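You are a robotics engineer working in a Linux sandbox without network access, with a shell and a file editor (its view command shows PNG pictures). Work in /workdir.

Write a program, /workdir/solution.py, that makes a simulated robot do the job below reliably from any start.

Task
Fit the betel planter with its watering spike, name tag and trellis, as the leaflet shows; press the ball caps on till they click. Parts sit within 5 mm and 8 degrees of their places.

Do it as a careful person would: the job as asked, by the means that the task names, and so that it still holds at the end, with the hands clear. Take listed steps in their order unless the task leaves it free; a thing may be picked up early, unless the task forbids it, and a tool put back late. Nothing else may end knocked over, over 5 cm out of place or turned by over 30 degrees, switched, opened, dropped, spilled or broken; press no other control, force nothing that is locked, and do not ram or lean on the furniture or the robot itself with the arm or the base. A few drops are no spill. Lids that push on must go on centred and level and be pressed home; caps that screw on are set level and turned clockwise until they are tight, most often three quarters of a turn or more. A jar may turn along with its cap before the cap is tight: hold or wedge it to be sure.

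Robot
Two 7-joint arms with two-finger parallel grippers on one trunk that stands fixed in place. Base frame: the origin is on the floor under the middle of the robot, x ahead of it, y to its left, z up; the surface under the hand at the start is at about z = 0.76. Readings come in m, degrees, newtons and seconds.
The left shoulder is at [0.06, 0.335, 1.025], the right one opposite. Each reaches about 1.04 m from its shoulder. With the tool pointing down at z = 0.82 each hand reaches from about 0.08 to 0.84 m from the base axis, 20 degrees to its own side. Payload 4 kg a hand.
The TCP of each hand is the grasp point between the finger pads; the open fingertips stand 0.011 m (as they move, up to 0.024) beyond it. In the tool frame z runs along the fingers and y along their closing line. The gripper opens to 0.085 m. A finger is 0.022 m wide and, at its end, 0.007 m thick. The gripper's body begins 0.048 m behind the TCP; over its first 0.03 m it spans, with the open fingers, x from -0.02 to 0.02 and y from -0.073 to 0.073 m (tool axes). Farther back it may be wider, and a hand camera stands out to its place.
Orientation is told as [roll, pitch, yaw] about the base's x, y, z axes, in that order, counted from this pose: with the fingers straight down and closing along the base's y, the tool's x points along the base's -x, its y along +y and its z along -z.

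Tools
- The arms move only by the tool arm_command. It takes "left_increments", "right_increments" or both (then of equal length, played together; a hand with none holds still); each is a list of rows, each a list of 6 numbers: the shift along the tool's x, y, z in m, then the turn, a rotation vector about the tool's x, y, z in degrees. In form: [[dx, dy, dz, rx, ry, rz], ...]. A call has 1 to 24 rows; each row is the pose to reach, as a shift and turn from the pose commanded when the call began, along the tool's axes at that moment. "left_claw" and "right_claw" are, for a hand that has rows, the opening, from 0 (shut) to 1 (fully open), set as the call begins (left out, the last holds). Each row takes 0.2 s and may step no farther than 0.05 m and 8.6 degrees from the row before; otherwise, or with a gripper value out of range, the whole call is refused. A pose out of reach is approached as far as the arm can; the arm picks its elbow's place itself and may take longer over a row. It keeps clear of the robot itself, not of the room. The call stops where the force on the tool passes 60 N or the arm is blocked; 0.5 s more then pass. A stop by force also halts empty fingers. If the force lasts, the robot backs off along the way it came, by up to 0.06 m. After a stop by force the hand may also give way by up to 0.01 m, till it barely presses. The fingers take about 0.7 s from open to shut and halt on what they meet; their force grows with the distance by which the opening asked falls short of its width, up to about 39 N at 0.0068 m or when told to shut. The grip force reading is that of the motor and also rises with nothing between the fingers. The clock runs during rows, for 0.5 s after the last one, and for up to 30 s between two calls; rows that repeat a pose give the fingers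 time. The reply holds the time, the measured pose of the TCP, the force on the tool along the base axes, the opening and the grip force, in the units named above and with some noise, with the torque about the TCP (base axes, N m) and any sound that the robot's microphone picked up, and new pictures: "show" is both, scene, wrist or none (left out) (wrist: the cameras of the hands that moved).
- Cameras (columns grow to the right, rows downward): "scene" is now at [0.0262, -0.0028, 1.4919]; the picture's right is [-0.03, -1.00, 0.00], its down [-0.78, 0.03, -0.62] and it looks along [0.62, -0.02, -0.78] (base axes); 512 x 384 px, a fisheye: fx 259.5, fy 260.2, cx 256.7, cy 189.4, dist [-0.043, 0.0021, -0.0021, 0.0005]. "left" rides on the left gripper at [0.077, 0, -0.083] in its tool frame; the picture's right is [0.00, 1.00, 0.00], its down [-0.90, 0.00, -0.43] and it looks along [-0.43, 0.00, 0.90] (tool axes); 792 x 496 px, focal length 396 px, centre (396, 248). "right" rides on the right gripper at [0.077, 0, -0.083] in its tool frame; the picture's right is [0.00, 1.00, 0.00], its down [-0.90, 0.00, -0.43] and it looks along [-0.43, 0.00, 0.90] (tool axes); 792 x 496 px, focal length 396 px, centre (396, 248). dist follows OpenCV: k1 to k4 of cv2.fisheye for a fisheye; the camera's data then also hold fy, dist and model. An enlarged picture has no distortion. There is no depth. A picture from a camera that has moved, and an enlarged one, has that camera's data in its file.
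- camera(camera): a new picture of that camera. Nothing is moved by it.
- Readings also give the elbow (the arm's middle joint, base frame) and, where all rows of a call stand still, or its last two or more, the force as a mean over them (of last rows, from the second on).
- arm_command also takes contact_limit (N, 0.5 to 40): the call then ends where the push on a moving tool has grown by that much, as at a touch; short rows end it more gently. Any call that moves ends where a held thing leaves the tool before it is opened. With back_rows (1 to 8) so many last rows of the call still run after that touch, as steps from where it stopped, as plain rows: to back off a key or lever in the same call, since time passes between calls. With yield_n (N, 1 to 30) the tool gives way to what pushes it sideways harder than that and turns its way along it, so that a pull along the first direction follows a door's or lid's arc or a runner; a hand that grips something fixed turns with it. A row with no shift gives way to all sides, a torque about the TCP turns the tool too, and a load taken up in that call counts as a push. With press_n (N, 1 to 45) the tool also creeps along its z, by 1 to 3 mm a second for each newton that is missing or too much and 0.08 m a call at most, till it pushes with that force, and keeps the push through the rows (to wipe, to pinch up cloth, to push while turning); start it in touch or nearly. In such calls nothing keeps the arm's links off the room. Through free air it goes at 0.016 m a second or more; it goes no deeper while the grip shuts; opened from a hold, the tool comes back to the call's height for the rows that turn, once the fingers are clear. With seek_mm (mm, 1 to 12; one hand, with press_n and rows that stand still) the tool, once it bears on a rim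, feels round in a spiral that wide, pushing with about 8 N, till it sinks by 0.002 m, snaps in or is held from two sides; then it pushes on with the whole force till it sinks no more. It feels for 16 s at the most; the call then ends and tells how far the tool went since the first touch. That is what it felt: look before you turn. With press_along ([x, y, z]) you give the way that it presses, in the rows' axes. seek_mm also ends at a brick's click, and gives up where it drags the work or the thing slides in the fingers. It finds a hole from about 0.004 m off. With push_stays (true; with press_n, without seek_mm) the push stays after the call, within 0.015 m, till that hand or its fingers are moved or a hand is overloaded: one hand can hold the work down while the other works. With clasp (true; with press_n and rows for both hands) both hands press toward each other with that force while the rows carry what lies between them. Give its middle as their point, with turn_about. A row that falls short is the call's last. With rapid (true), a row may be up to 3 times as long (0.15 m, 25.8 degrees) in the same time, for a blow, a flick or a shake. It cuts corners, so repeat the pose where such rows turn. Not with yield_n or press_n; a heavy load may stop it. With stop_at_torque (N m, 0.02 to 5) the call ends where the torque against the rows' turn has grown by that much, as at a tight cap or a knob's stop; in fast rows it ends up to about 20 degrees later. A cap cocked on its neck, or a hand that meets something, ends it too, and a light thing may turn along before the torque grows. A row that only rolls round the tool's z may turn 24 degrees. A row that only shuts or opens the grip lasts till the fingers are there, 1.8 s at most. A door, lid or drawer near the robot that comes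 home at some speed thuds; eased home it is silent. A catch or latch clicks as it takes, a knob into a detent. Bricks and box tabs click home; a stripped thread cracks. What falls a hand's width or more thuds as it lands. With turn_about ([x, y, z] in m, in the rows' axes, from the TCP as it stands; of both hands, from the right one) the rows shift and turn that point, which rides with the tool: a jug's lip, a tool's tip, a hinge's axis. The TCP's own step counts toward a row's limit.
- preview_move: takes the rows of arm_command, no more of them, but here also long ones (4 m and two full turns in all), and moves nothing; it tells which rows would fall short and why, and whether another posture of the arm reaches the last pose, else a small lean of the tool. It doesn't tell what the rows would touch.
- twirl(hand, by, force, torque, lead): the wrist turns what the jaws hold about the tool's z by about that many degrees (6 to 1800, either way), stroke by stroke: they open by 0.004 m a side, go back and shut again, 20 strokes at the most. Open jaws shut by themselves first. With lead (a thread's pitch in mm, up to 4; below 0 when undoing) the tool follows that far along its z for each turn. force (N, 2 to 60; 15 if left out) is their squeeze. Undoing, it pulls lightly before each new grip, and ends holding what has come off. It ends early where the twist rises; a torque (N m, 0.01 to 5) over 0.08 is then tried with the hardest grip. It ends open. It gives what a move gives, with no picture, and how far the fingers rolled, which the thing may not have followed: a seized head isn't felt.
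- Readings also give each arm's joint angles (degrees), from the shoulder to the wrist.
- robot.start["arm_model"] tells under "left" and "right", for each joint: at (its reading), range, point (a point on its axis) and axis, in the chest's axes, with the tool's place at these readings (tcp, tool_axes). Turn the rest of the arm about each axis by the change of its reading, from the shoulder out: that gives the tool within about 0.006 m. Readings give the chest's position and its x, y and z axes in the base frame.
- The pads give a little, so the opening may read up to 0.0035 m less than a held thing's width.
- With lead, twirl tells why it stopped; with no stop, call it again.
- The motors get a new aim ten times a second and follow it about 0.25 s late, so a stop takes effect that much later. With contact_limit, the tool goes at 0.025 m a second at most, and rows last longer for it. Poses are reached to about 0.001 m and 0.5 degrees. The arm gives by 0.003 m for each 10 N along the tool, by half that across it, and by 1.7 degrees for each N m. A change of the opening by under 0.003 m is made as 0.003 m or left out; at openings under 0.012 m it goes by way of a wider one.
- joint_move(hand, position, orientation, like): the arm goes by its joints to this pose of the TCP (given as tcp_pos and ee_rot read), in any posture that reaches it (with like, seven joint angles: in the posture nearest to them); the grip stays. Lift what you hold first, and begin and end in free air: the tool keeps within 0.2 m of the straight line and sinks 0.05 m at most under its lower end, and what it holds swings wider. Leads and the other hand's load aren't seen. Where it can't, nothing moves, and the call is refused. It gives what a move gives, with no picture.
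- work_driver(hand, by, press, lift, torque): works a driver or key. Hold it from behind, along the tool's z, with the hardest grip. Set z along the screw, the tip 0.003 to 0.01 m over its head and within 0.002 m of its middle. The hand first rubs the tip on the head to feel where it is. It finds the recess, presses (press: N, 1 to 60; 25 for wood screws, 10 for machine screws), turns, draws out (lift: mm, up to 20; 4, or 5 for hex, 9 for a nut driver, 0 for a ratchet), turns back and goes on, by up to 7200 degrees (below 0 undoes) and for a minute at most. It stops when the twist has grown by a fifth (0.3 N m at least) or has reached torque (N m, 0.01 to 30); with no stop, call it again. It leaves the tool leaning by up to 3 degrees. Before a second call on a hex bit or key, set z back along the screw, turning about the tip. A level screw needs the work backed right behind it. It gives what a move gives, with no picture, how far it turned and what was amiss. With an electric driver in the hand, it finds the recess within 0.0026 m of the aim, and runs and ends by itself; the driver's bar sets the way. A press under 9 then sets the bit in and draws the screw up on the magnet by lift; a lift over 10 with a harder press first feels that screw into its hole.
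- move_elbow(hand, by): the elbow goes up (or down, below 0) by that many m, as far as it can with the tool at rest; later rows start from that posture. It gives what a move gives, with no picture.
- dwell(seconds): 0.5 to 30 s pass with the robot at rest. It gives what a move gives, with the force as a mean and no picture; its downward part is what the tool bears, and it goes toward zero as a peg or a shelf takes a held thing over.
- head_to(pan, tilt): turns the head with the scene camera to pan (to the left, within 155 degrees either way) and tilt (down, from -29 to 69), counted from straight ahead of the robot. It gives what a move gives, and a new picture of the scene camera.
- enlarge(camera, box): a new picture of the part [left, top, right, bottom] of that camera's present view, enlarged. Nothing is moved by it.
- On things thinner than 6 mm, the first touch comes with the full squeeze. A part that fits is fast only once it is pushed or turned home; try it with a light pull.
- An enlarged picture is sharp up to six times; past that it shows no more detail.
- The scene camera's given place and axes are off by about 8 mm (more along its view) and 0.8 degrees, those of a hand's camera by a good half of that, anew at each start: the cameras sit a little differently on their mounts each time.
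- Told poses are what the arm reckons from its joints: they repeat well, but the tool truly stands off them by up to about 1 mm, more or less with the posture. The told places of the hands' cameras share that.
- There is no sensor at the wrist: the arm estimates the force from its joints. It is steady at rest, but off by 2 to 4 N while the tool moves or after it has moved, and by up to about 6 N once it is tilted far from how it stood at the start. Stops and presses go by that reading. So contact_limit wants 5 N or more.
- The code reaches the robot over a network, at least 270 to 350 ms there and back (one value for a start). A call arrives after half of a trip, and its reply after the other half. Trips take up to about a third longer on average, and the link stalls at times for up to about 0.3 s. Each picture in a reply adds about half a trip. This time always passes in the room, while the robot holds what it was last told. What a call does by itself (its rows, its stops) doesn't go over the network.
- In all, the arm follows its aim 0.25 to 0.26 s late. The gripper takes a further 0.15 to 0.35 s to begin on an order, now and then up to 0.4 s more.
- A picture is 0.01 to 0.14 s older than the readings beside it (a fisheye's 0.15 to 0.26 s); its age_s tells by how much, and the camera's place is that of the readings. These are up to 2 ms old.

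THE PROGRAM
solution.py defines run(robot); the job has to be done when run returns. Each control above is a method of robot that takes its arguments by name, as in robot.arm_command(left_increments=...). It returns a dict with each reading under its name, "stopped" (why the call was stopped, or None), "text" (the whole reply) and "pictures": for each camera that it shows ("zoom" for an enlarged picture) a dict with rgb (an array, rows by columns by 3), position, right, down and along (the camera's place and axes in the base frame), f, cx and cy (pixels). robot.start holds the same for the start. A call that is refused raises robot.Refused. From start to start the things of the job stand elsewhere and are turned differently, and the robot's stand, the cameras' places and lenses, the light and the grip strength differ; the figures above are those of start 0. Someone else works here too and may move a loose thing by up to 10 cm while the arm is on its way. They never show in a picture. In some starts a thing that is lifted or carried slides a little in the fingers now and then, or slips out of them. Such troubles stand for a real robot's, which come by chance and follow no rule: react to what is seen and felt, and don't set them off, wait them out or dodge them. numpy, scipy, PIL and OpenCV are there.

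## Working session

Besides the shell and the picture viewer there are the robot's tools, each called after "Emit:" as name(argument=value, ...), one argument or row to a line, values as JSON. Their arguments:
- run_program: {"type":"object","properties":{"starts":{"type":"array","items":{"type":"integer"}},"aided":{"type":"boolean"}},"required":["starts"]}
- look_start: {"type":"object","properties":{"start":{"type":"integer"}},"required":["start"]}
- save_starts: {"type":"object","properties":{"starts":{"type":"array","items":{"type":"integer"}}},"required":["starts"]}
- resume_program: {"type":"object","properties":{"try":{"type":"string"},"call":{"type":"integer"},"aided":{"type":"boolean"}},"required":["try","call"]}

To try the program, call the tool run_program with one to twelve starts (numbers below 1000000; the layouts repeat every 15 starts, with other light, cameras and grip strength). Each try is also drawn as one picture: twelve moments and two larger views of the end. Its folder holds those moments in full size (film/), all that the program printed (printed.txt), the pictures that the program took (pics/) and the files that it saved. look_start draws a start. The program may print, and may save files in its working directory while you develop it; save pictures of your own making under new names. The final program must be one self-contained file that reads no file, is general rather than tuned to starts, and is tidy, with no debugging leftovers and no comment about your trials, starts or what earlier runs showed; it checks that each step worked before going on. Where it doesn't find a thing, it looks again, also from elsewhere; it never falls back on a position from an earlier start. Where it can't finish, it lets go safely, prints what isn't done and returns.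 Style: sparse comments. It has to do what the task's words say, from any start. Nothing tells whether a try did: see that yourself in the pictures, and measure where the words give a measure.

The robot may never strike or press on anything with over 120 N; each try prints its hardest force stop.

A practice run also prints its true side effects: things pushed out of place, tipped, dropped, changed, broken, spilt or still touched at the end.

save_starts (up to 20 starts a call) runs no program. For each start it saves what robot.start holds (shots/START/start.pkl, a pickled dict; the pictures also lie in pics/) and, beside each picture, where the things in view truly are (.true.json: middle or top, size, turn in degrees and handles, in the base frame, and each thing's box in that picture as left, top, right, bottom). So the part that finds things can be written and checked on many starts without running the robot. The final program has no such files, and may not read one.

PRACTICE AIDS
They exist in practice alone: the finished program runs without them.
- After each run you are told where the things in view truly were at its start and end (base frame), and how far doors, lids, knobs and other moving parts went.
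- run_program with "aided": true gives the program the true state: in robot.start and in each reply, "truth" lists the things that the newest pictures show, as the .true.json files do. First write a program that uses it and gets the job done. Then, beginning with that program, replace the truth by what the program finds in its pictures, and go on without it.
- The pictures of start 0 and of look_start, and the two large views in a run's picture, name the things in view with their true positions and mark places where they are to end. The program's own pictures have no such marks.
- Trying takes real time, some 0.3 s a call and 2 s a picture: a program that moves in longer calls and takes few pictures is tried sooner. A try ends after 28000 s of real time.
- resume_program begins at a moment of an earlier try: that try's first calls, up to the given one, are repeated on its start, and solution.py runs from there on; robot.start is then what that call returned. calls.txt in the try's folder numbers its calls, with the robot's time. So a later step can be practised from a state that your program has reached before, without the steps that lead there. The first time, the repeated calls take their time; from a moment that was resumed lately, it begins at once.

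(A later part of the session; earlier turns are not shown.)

View /workdir/pics/a.png

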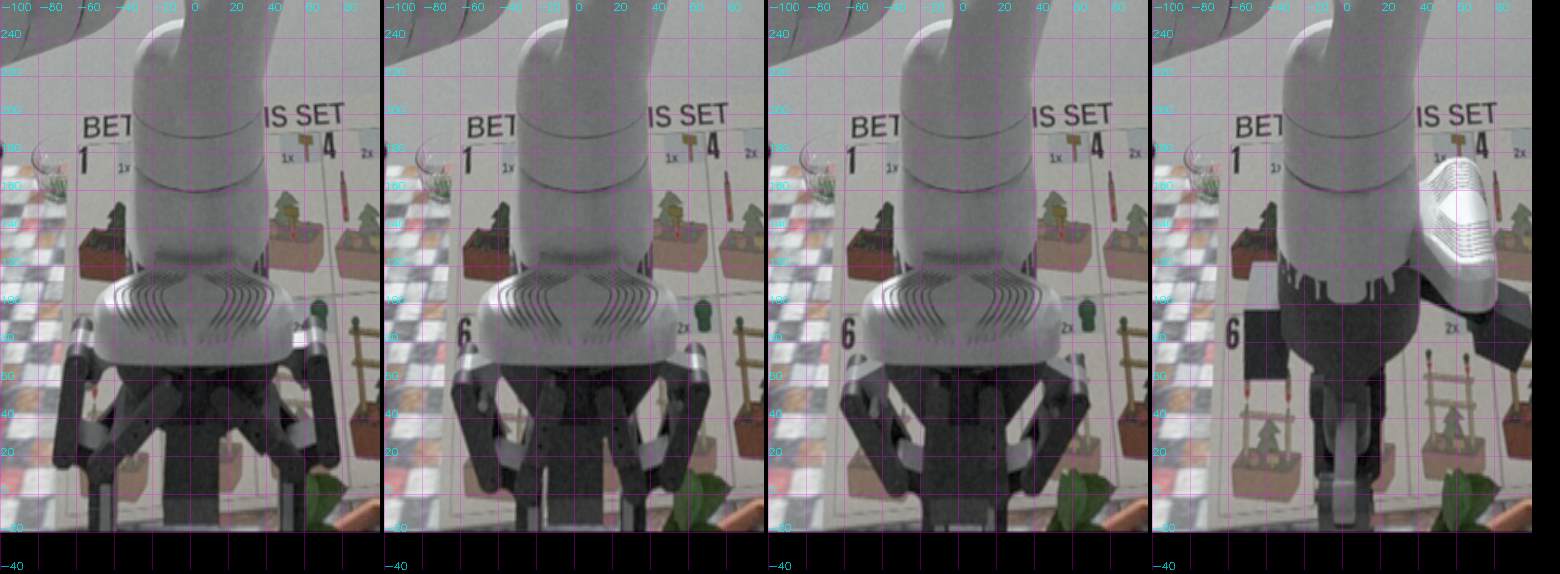

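```bash
cd /workdir && ls -la . dev runs && cat dev/kin.py && cat dev/base.py
```

```text
.:
total 44
drwxr-xr-x  7 agent agent 4096 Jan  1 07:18 .
drwxr-xr-x 22 root  root  4096 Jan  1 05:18 ..
drwxr-xr-x  2 agent agent 4096 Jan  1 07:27 dev
drwxr-xr-x  2 agent agent 4096 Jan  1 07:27 pics
drwxr-xr-x 14 agent agent 4096 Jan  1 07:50 runs
drwxr-xr-x 17 agent agent 4096 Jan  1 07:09 shots
-rw-r--r--  1 agent agent 8407 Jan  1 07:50 solution.py
drwxr-xr-x  3 agent agent 4096 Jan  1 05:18 start0

dev:
total 32
drwxr-xr-x 2 agent agent 4096 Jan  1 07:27 .
drwxr-xr-x 7 agent agent 4096 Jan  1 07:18 ..
-rw-r--r-- 1 agent agent 2716 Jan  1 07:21 ba.py
-rw-r--r-- 1 agent agent 3088 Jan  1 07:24 base.py
-rw-r--r-- 1 agent agent 4055 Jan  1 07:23 kin.py
-rw-r--r-- 1 agent agent  780 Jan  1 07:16 mont.py
-rw-r--r-- 1 agent agent 1723 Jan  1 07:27 rect.py
-rw-r--r-- 1 agent agent 1264 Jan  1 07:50 t1.py

runs:
total 56
drwxr-xr-x 14 agent agent 4096 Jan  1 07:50 .
drwxr-xr-x  7 agent agent 4096 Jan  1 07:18 ..
drwxr-xr-x  4 agent agent 4096 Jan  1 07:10 002_start0
drwxr-xr-x  4 agent agent 4096 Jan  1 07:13 003_start0
drwxr-xr-x  4 agent agent 4096 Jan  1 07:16 004_start0
drwxr-xr-x  4 agent agent 4096 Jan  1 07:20 005_start0
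drwxr-xr-x  4 agent agent 4096 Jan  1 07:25 006_start0
drwxr-xr-x  4 agent agent 4096 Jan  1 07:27 007_start0
drwxr-xr-x  4 agent agent 4096 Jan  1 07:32 008_start0
drwxr-xr-x  4 agent agent 4096 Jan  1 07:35 009_start0
drwxr-xr-x  4 agent agent 4096 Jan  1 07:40 010_start0
drwxr-xr-x  4 agent agent 4096 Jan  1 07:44 011_start0
drwxr-xr-x  4 agent agent 4096 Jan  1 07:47 012_start0
drwxr-xr-x  4 agent agent 4096 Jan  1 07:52 013_start0
import numpy as np
from scipy.spatial.transform import Rotation as Rot
UP = np.array([0.0, 0.0, 1.0])
R0 = np.diag([-1.0, 1.0, -1.0])


def unit(v):
    v = np.asarray(v, float)
    return v / np.maximum(np.linalg.norm(v, axis=-1, keepdims=True), 1e-12)


def turn(rotvec):
    return Rot.from_rotvec(rotvec).as_matrix()


def rotvec(R):
    return Rot.from_matrix(R).as_rotvec()


def frame(p=(0, 0, 0), R=np.eye(3)):
    T = np.eye(4)
    T[:3, :3], T[:3, 3] = R, p
    return T


def inv(T):
    return frame(-T[:3, :3].T @ T[:3, 3], T[:3, :3].T)


def apply(T, P):
    return np.asarray(P, float) @ T[:3, :3].T + T[:3, 3]


def shifted(T, d):
    return frame(T[:3, 3] + d, T[:3, :3])


def tool_axes(yaw, pitch, roll=0.0):
    return Rot.from_euler('xyz', [roll, pitch, yaw], degrees=True).as_matrix() @ R0


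class Kinematics:
    """One arm's chain, evaluated for many postures at once (angles in radians)."""

    def __init__(self, start, hand):
        m = start['arm_model'][hand]
        chest = frame(start['chest position'], np.array(start['chest axes']).T)
        self.side = 1.0 if hand == 'left' else -1.0
        self.at = np.radians(m['at'])
        self.lo, self.hi = np.radians(m['range']).T
        self.point = apply(chest, m['point'])
        self.axis = unit(np.array(m['axis']) @ chest[:3, :3].T)
        self.tool = chest @ frame(m['tcp'], Rot.from_matrix(np.array(m['tool_axes']).T).as_matrix())
        self.K = np.cross(np.eye(3)[None], self.axis[:, None])

    def forward(self, q):
        """Tool frames, and each joint's point and axis."""
        d = np.atleast_2d(q) - self.at
        R, t = np.tile(np.eye(3), (len(d), 1, 1)), np.zeros((len(d), 3))
        points, axes = [], []
        for j, K in enumerate(self.K):
            points.append(R @ self.point[j] + t)
            axes.append(R @ self.axis[j])
            a = d[:, j, None, None]
            R = R @ (np.eye(3) + np.sin(a) * K + (1 - np.cos(a)) * (K @ K))
            t = points[-1] - R @ self.point[j]
        T = np.tile(np.eye(4), (len(d), 1, 1))
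        T[:, :3, :3], T[:, :3, 3] = R @ self.tool[:3, :3], R @ self.tool[:3, 3] + t
        return T, np.stack(points, 1), np.stack(axes, 1)

    def solve(self, goal, q, steps=25, comfort=0.0):
        """Damped least squares from q; with comfort the spare freedom avoids joint ends and a low elbow."""
        q = np.atleast_2d(q).copy()
        goal = np.broadcast_to(goal, (len(q), 4, 4))
        for i in range(steps + 1):
            T, P, A = self.forward(q)
            e = np.c_[goal[:, :3, 3] - T[:, :3, 3], 0.3 * rotvec(goal[:, :3, :3] @ T[:, :3, :3].transpose(0, 2, 1))]
            size = np.linalg.norm(e, axis=1)
            if i == steps:
                return q, size
            J = np.concatenate([np.cross(A, T[:, None, :3, 3] - P), 0.3 * A], 2)
            room = np.minimum(q - self.lo, self.hi - q)
            W = np.clip(room / 0.15, 0.03, 1.0)[:, :, None]
            inverse = (W * J) @ np.linalg.inv(J.transpose(0, 2, 1) @ (W * J) + 3e-4 * np.eye(6))
            e *= np.minimum(1, 0.15 / np.maximum(size, 1e-9))[:, None]
            dq = (inverse @ e[:, :, None])[:, :, 0]
            if comfort and i < steps - 4:
                g = np.exp((self.lo - q) / 0.3) - np.exp((q - self.hi) / 0.3)
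                g[:, :3] += np.cross(A[:, :3], P[:, 3:4] - P[:, :3]) @ [0, 0.3 * self.side, 0.6]
                dq += comfort * (g - (inverse @ (J.transpose(0, 2, 1) @ g[:, :, None]))[:, :, 0])
            q = np.clip(q + np.clip(dq, -0.5, 0.5), self.lo, self.hi)

    def margin(self, q):
        room = np.minimum(q - self.lo, self.hi - q)
        room[..., 3] = np.minimum(q[..., 3] - 0.3, self.hi[3] - q[..., 3])
        return np.degrees(room.min(-1))

    def seeds(self):
        base = np.radians([[0, 30, -30, 85, 10, 65, j7] for j7 in (-110, 0, 110)]
                          + [[0, 50, -30, 90, 30, -50, j7] for j7 in (-90, 90)]
                          + [[0, 60, -70, 90, j5, j6, j7] for j5, j6 in ((100, 60), (-80, -60)) for j7 in (-90, 90)])
        return base
import cv2, time, pickle
CAM = np.array([0.077,0,-0.083])
ALONG = unit([-0.43,0,0.903])
class Arm:
    def __init__(s, bot, h):
        s.b=bot; s.h=h; s.k=Kinematics(bot.r.start,h); s.aim=s.pose
    @property
    def pose(s):
        r=s.b.last[s.h+'_ee_rot']; return frame(s.b.last[s.h+'_tcp_pos'], tool_axes(r[2],r[1],r[0]))
    @property
    def q(s): return np.radians(s.b.last[s.h+'_joint angles'])
    def ik(s,T):
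        S=np.vstack([s.q,s.k.seeds()]); q,e=s.k.solve(T,S,40,0.4)
        m=s.k.margin(q); c=np.abs(q-s.q).sum(1)*3-np.minimum(m,25)+1e4*(e>0.001)
        i=np.argmin(c)
        if e[i]>0.001: print('NO IK',T[:3,3])
        return q[i]
    def jump(s,T,q=None):
        if q is None: q=s.ik(T)
        t=s.b.last['time']; q0=s.q
        n=int(np.ceil(np.abs(q-q0).max()/np.radians(200)))
        for i in range(1,n+1):
            qi=q0+(q-q0)*i/n
            Ti=T if i==n else s.k.forward(qi)[0][0]
            s.b.last=s.b.r.joint_move(hand=s.h,position=Ti[:3,3].tolist(),orientation=Rot.from_matrix(Ti[:3,:3]@R0).as_euler('xyz',degrees=True).tolist(),like=np.degrees(qi).tolist())
        s.aim=T
        print('jump',s.h,round(s.b.last['time']-t,1),'s dq',np.degrees(q-q0).round(),'err',np.degrees(s.q-q).round(),((s.pose[:3,3]-T[:3,3])*1e3).round(1),s.b.last['stopped'])
    def line(s,T,claw=None,step=0.04,astep=7.0,hold=0,**kw):
        A=s.aim; d=T[:3,3]-A[:3,3]; rv=rotvec(A[:3,:3].T@T[:3,:3])
        n=max(1,int(np.ceil(np.linalg.norm(d)/step)),int(np.ceil(np.degrees(np.linalg.norm(rv))/astep)))
        poses=[frame(A[:3,3]+d*i/n,A[:3,:3]@turn(rv*i/n)) for i in range(1,n+1)]
        poses+=[T]*hold
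        while poses:
            ch,poses=poses[:24],poses[24:]
            rel=[inv(s.aim)@P for P in ch]
            a={s.h+'_increments':[np.r_[P[:3,3],np.degrees(rotvec(P[:3,:3]))].tolist() for P in rel]}
            if claw is not None: a[s.h+'_claw']=float(np.clip(claw/0.085,0,1))
            r=s.b.last=s.b.r.arm_command(**a,**kw); s.aim=ch[-1]
            if r['stopped'] or 'out of reach' in r['text'] or 'press_n' in kw:
                print('STOP',r['stopped'],[l for l in r['text'].split('\n') if 'reach' in l]); s.aim=s.pose; break
        return s.b.last
    def state(s,msg=''):
        r=s.b.last;h=s.h
        extra=[l for l in r['text'].split('\n') if not l.startswith(('left_','right_','time','chest','head','left joints','right joints'))]
        print(msg,'t',r['time'],r[h+'_tcp_pos'],r[h+'_ee_rot'],'F',r[h+'_force'],'M',r[h+'_moment'],'gap',r[h+'_finger_gap'],r[h+'_gripper_force'],extra)
    def look(s,P,R,d):
        return frame(np.array(P)-R@(CAM+ALONG*d),R)
    def zoom(s,P,w):
        T=s.pose; c=apply(inv(T),P)-CAM
        z=c@ALONG; u=396+396*c[1]/z; v=248+396*(c@np.cross(ALONG,[0,1,0]))/z
        w=max(132,396*w/z); hh=w*496/792
        u=np.clip(u,w/2,792-w/2); v=np.clip(v,hh/2,496-hh/2)
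        return s.b.r.enlarge(camera=s.h,box=[int(u-w/2),int(v-hh/2),int(u+w/2),int(v+hh/2)])
class Bot:
    def __init__(s,robot):
        s.r=robot; s.last=robot.start
        s.left=Arm(s,'left'); s.right=Arm(s,'right')
```

```bash
cd /workdir && cat dev/t1.py && cat dev/ba.py && cat dev/rect.py && cat dev/mont.py && ls shots/0 shots/0/pics && cat shots/0/pics/*scene*.true.json | head -150
```

```text
def run(robot):
    b = Bot(robot); L,R=b.left,b.right
    log={}; t0=time.time()
    R.line(frame([0.35,-0.5,1.1],tool_axes(0,0)))
    robot.head_to(pan=0,tilt=35)
    for name,yaw,op in (('front_open',0,0.085),('front_mid',0,0.04),('front_shut',0,0.017),('side',90,0.017)):
        L.jump(frame([0.5,0.02,1.05],tool_axes(yaw,0)));L.line(L.aim,claw=op,hold=3)
        log[name]=(robot.enlarge(camera='scene',box=[170,60,330,240])['pictures']['zoom'],L.pose,L.q)
    print('real',time.time()-t0,b.last['time'])
    # stiction test
    T=frame([0.6,0.0,1.0],tool_axes(180,20)); L.jump(T)
    for k in range(5):
        for d in ([0,0,0.03],[0.03,0.01,0]):
            L.line(shifted(T,d if k%2 else -np.array(d))); L.aim=L.aim; L.line(T,hold=0); out=[]
            for i in range(4):
                e=T[:3,3]-L.pose[:3,3]; r=rotvec(T[:3,:3]@L.pose[:3,:3].T); out.append(((e*1e3).round(1).tolist(),np.degrees(np.linalg.norm(r)).round(2).item()))
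                L.line(frame(L.aim[:3,3]+e,turn(r)@L.aim[:3,:3]))
            A=L.aim; L.line(shifted(A,[0,0,-0.005]),step=0.002,contact_limit=6); out.append(((T[:3,3]-L.pose[:3,3])*1e3).round(1).tolist())
            print(out)
    print('real',time.time()-t0,b.last['time'])
    pickle.dump(log,open('log.pkl','wb'))
import pickle, sys, numpy as np, cv2
from scipy.spatial.transform import Rotation as Rot
from scipy.optimize import least_squares
from scipy.sparse import lil_matrix
log=pickle.load(open(sys.argv[1],'rb'))
keep=[]
for h,p,z in log:
    if any(h==k[0] and np.linalg.norm(p['position']-k[1]['position'])<0.02 for k in keep): continue
    keep.append((h,p,z))
print(len(keep))
sift=cv2.SIFT_create(3000,contrastThreshold=0.02)
F=[]
def ray(p,uv): return ((uv[:,0:1]-p['cx'])/p['f'])*p['right']+((uv[:,1:2]-p['cy'])/p['f'])*p['down']+p['along']
for h,p,z in keep:
    g=cv2.cvtColor(p['rgb'],cv2.COLOR_RGB2GRAY)
    k,d=sift.detectAndCompute(g,None)
    uv=np.array([a.pt for a in k])+0.25
    r=ray(p,uv); W=p['position']+r*((0.76-p['position'][2])/r[:,2])[:,None]
    F.append((uv,d,W))
bf=cv2.BFMatcher()
pairs=[]
for i in range(len(keep)):
    for j in range(i):
        m=bf.knnMatch(F[i][1],F[j][1],k=2)
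        m=np.array([(a.queryIdx,a.trainIdx) for a,b in m if a.distance<0.75*b.distance])
        ok=np.linalg.norm(F[i][2][m[:,0]]-F[j][2][m[:,1]],axis=1)<0.03
        m=m[ok]
        if len(m)<20: continue
        H,inl=cv2.findHomography(F[i][0][m[:,0]],F[j][0][m[:,1]],cv2.RANSAC,1.0)
        m=m[inl[:,0]>0]
        pairs.append((i,j,F[i][0][m[:,0]],F[j][0][m[:,1]]))
print([len(p[2]) for p in pairs])
N=len(keep)
def cams(x):
    out=[]
    for i,(h,p,z) in enumerate(keep):
        o=0 if h=='left' else 10
        R=np.stack([p['right'],p['down'],p['along']],1); U,_,V=np.linalg.svd(R); R=U@V
        pos=p['position']+R@x[o:o+3]*1e-3
        R=R@Rot.from_rotvec(x[o+3:o+6],degrees=True).as_matrix()
        e=x[21+6*i:27+6*i]
        out.append((pos+e[:3]*1e-3,Rot.from_rotvec(e[3:],degrees=True).as_matrix()@R,p['f']+x[o+6],p['cx']+x[o+7],p['cy']+x[o+8],x[o+9]*0.01))
    return out
def hit(c,uv,z):
    pos,R,f,cx,cy,k=c
    a=(uv-[cx,cy])/f; a=a*(1+k*(a**2).sum(1))[:,None]
    r=np.c_[a,np.ones(len(uv))]@R.T
    return (pos+r*((z-pos[2])/r[:,2])[:,None])[:,:2]
def res(x,sp,sr):
    C=cams(x); z=0.76+x[20]*1e-3
    r=[((hit(C[i],a,z)-hit(C[j],b,z))/0.0005*0.4/(C[i][0][2]/2+C[j][0][2]/2-z)*np.sqrt(30/max(30,len(a)))).ravel() for i,j,a,b in pairs]
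    e=x[21:].reshape(-1,6)
    return np.concatenate(r+[(e[:,:3]/sp).ravel(),(e[:,3:]/sr).ravel(),x[[0,1,2,10,11,12]]/5,x[[7,8,17,18]]/0.02,x[[9,19]]/KP,x[[6,16]]/FP])
np.set_printoptions(precision=2,suppress=True,linewidth=150)
for sp,sr,KP,FP in((1e-4,1e-5,1e-4,1e-3),(0.3,0.03,1,5),(0.3,0.03,1e-4,1e-3)):
    s=least_squares(res,np.zeros(21+6*N),args=(sp,sr),max_nfev=30,x_scale='jac')
    x=s.x; print('left',x[:10]);print('right',x[10:20]);print('z',x[20],'rms',np.median(np.abs(s.fun))*0.5*1.48); 
    if sp>0.01: print(x[21:].reshape(-1,6))
import sys,pickle,cv2; sys.path.insert(0,'dev')
from kin import *
from PIL import Image
CAL={'left':[2.8,.91,-2.84,-.16,-.08,-.07],'right':[.78,4.48,-3.21,-.37,.55,.03]}
def cam(h,p):
    R=Rot.from_matrix(np.stack([p['right'],p['down'],p['along']],1)).as_matrix(); x=np.array(CAL[h])
    return frame(p['position']+R@x[:3]*1e-3,R@turn(np.radians(x[3:])))
def rect(h,p,O,ex,ey,xr,yr,s,grid):
    # plane O + x ex + y ey (mm), y up; s px per mm
    xs=np.arange(xr[0],xr[1],1/s); ys=np.arange(yr[1],yr[0],-1/s)
    X,Y=np.meshgrid(xs,ys); W=np.array(O)+(X[...,None]*np.array(ex)+Y[...,None]*np.array(ey))*1e-3
    c=apply(inv(cam(h,p)),W)
    im=cv2.remap(p['rgb'],(p['cx']-.5+p['f']*c[...,0]/c[...,2]).astype('f4'),(p['cy']-.5+p['f']*c[...,1]/c[...,2]).astype('f4'),cv2.INTER_LINEAR)
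    im=(255*(im/255.)**0.7).astype('u1'); o=im.copy()
    for x in range(int(np.ceil(xr[0]/grid))*grid,xr[1],grid):
        u=int(round((x-xr[0])*s)); cv2.line(o,(u,0),(u,im.shape[0]),(255,0,255),1); cv2.putText(im,str(x),(u+1,10),0,0.35,(0,255,255),1)
    for y in range(int(np.ceil(yr[0]/grid))*grid,yr[1],grid):
        v=int(round((yr[1]-y)*s)); cv2.line(o,(0,v),(im.shape[1],v),(255,0,255),1); cv2.putText(im,str(y),(0,v-1),0,0.35,(0,255,255),1)
    return cv2.addWeighted(im,0.7,o,0.3,0)
def side(h,p,xy,xr,yr,s,grid):
    d=unit(np.r_[np.array(xy)-cam(h,p)[:2,3],0]); return rect(h,p,[*xy,0],np.cross(d,UP),UP,xr,yr,s,grid)
def pack(ims,out,W=1600):
    x=y=hm=0; pos=[]
    for i in ims:
        if x+i.shape[1]>W: x=0;y+=hm;hm=0
        pos.append((x,y)); x+=i.shape[1]+4; hm=max(hm,i.shape[0]+4)
    M=np.zeros((y+hm,W,3),'u1')
    for i,(x,y) in zip(ims,pos): M[y:y+i.shape[0],x:x+i.shape[1]]=i
    Image.fromarray(M).save(out)
import sys
from PIL import Image, ImageDraw
import numpy as np
def mont(files, out, cols=2, scale=1.0, rot=False):
    ims=[Image.open(f).convert('RGB') for f in files]
    if rot: ims=[i.rotate(180) for i in ims]
    ims=[i.resize((int(i.width*scale),int(i.height*scale)),Image.LANCZOS) for i in ims]
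    w=max(i.width for i in ims); h=max(i.height for i in ims)
    rows=(len(ims)+cols-1)//cols
    M=Image.new('RGB',(w*cols,h*rows))
    for k,(i,f) in enumerate(zip(ims,files)):
        ImageDraw.Draw(i).text((3,3),'/'.join(f.split('/')[-3:]),fill=(255,255,0))
        M.paste(i,((k%cols)*w,(k//cols)*h))
    M.save(out)
if __name__=='__main__':
    out,cols,scale,rot=sys.argv[1],int(sys.argv[2]),float(sys.argv[3]),int(sys.argv[4])
    mont(sys.argv[5:],out,cols,scale,rot)
shots/0:
pics
start.pkl

shots/0/pics:
000_left.json
000_left.png
000_left.true.json
000_right.json
000_right.png
000_right.true.json
000_scene.json
000_scene.png
000_scene.true.json
{"time_s": 0.0, "things": [{"name": "betel planter", "centre": [0.612, -0.053, 0.854], "size": [0.21, 0.12, 0.187], "yaw": -61.0, "tilt": 0, "foot_top_z": [0.76, 0.947], "box": [232, 150, 300, 211]}, {"name": "long cane", "centre": [0.615, 0.346, 0.839], "size": [0.017, 0.017, 0.143], "yaw": -91.0, "tilt": 0, "foot_top_z": [0.768, 0.911], "box": [149, 166, 162, 195]}, {"name": "rung", "centre": [0.525, -0.373, 0.782], "size": [0.19, 0.022, 0.008], "yaw": -86.0, "tilt": 0, "foot_top_z": [0.778, 0.786], "box": [331, 198, 379, 209]}, {"name": "short cane", "centre": [0.525, 0.348, 0.812], "size": [0.017, 0.017, 0.089], "yaw": -91.0, "tilt": 0, "foot_top_z": [0.768, 0.857], "box": [146, 196, 157, 214]}, {"name": "long cane", "centre": [0.613, 0.261, 0.839], "size": [0.017, 0.017, 0.143], "yaw": -91.0, "tilt": 0, "foot_top_z": [0.768, 0.911], "box": [170, 164, 183, 193]}, {"name": "rung", "centre": [0.585, -0.369, 0.782], "size": [0.19, 0.022, 0.008], "yaw": -86.0, "tilt": 0, "foot_top_z": [0.778, 0.786], "box": [327, 185, 374, 196]}, {"name": "short cane", "centre": [0.523, 0.263, 0.812], "size": [0.017, 0.017, 0.089], "yaw":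 -91.0, "tilt": 0, "foot_top_z": [0.768, 0.857], "box": [169, 196, 179, 214]}, {"name": "watering spike", "centre": [0.45, -0.431, 0.794], "size": [0.036, 0.036, 0.068], "yaw": 64.0, "tilt": 0, "foot_top_z": [0.76, 0.828], "box": [372, 208, 385, 225]}, {"name": "name tag", "centre": [0.664, -0.423, 0.807], "size": [0.046, 0.004, 0.078], "yaw": -86.0, "tilt": 0, "foot_top_z": [0.768, 0.846], "box": [355, 162, 368, 173]}, {"name": "ball cap", "centre": [0.567, 0.162, 0.78], "size": [0.023, 0.023, 0.031], "yaw": 145.0, "tilt": 96, "foot_top_z": [0.767, 0.793], "box": [200, 195, 210, 204]}, {"name": "ball cap", "centre": [0.479, 0.41, 0.78], "size": [0.023, 0.023, 0.031], "yaw": -30.0, "tilt": 96, "foot_top_z": [0.767, 0.793], "box": [132, 217, 141, 226]}, {"name": "cane board", "centre": [0.553, 0.263, 0.775], "size": [0.3, 0.22, 0.03], "yaw": -91.0, "tilt": 0, "foot_top_z": [0.76, 0.79], "box": [133, 181, 222, 235]}, {"name": "rung board", "centre": [0.595, -0.368, 0.782], "size": [0.3, 0.22, 0.045], "yaw": -86.0, "tilt": 0, "foot_top_z": [0.76, 0.805], "box": [305, 167, 391, 222]}]}
```

View /workdir/start0/pics/000_scene.png

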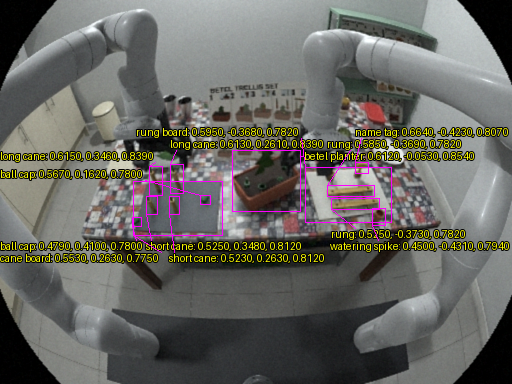

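```bash
cd /workdir && python dev/mont.py pics/m.png 2 1.0 0 runs/008_start0/pics/013_right.png runs/008_start0/pics/031_right.png runs/008_start0/pics/050_left.png runs/008_start0/pics/085_right.png; ls runs/005_start0/pics | head -80; python - <<'E'
import json
for s in range(15):
    t=json.load(open(f'shots/{s}/pics/000_scene.true.json'))['things']
    print(s,' | '.join(f"{x['name'].split()[-1][:3] if 'board' not in x['name'] else x['name'][0]+'B'} {x['centre'][0]:.2f},{x['centre'][1]:.2f} y{x['yaw']:.0f}"+(f" t{x['tilt']}" if x['tilt'] else '') for x in t if x['name'] not in ('long cane','short cane','rung')))
E
```

```text
000_left.json
000_left.png
000_right.json
000_right.png
000_scene.json
000_scene.png
003_left.json
003_left.png
007_left.json
007_left.png
011_left.json
011_left.png
014_left.json
014_left.png
018_left.json
018_left.png
021_left.json
021_left.png
025_left.json
025_left.png
028_left.json
028_left.png
032_left.json
032_left.png
036_left.json
036_left.png
041_right.json
041_right.png
044_right.json
044_right.png
048_right.json
048_right.png
052_right.json
052_right.png
055_right.json
055_right.png
059_right.json
059_right.png
062_right.json
062_right.png
066_right.json
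066_right.png
069_right.json
069_right.png
073_right.json
073_right.png
0 pla 0.61,-0.05 y-61 | spi 0.45,-0.43 y64 | tag 0.66,-0.42 y-86 | cap 0.57,0.16 y145 t96 | cap 0.48,0.41 y-30 t96 | cB 0.55,0.26 y-91 | rB 0.59,-0.37 y-86
1 pla 0.65,0.05 y134 | spi 0.69,-0.31 y21 | tag 0.62,-0.33 y-88 | cap 0.70,0.30 y-10 t141 | cap 0.63,0.50 y-157 t96 | cB 0.57,0.35 y-90 | rB 0.56,-0.27 y-88
2 pla 0.71,0.14 y-68 | spi 0.82,-0.09 y-76 t73 | tag 0.75,-0.23 y-85 | cap 0.62,0.59 y93 t96
3 pla 0.76,0.03 y-17 | spi 0.55,-0.20 y-85 | tag 0.76,-0.31 y-90 | cap 0.71,0.24 y-160 t96 | cap 0.61,0.25 y-48 t96 | rB 0.69,-0.25 y-90
4 pla 0.63,0.06 y-150 | spi 0.70,-0.36 y140 | tag 0.69,-0.29 y-86 | cap 0.57,0.39 y154 t96 | cap 0.58,0.24 y86 t96 | cB 0.65,0.33 y-93 | rB 0.62,-0.23 y-86
5 pla 0.71,0.11 y34 | spi 0.69,-0.09 y-156 | tag 0.69,-0.25 y-87 | cap 0.61,0.34 y-161 t96 | cap 0.62,0.29 y-103 t96 | cB 0.60,0.43 y-89 | rB 0.62,-0.19 y-87
6 pla 0.66,0.16 y-16 | spi 0.60,-0.01 y102 | tag 0.72,-0.18 y-75 | cap 0.68,0.61 y-155 t96 | cap 0.64,0.55 y175 t96 | cB 0.62,0.48 y-86 | rB 0.65,-0.14 y-75
7 pla 0.60,0.06 y-139 | spi 0.66,-0.21 y-112 | tag 0.62,-0.32 y-93 | cap 0.55,0.36 y39 t96 | cap 0.44,0.44 y66 t80 | cB 0.59,0.40 y-96 | rB 0.56,-0.25 y-93
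8 pla 0.59,0.00 y-35 | spi 0.64,-0.24 y-152 | tag 0.62,-0.41 y-89 | cap 0.64,0.23 y106 t96 | cap 0.49,0.41 y-34 t96 | cB 0.56,0.34 y-94 | rB 0.56,-0.35 y-89
9 pla 0.71,0.05 y0 | spi 0.69,-0.37 y7 | tag 0.70,-0.29 y-78 | cap 0.76,0.49 y120 t96 | cap 0.72,0.35 y-59 t96 | rB 0.63,-0.24 y-78
10 pla 0.65,0.00 y39 | spi 0.69,-0.41 y-93 | tag 0.65,-0.41 y-93 | cap 0.48,0.45 y-97 t96 | cap 0.57,0.21 y108 t96 | cB 0.56,0.34 y-89
11 pla 0.67,0.14 y127 | spi 0.68,-0.03 y58 | tag 0.65,-0.20 y-89 | cap 0.49,0.38 y168 t96 | cap 0.60,0.39 y-103 t96 | rB 0.59,-0.15 y-89 | cB 0.57,0.45 y-90
12 pla 0.66,0.08 y18 | spi 0.70,-0.29 y-69 t73 | tag 0.62,-0.28 y-91 | cap 0.58,0.35 y-13 t96 | cap 0.66,0.30 y-9 t96 | rB 0.56,-0.22 y-91 | cB 0.56,0.37 y-94
13 pla 0.65,0.16 y-20 | spi 0.71,-0.14 y-22 | tag 0.67,-0.23 y-88 | cap 0.49,0.53 y-176 t142 | cap 0.58,0.33 y106 t96 | cB 0.64,0.46 y-83 | rB 0.61,-0.17 y-88
14 pla 0.66,0.15 y-93 | spi 0.74,-0.27 y156 | tag 0.70,-0.23 y-97 | cap 0.73,0.32 y40 t96 | cap 0.60,0.41 y-147 t96 | cB 0.62,0.48 y-97
```

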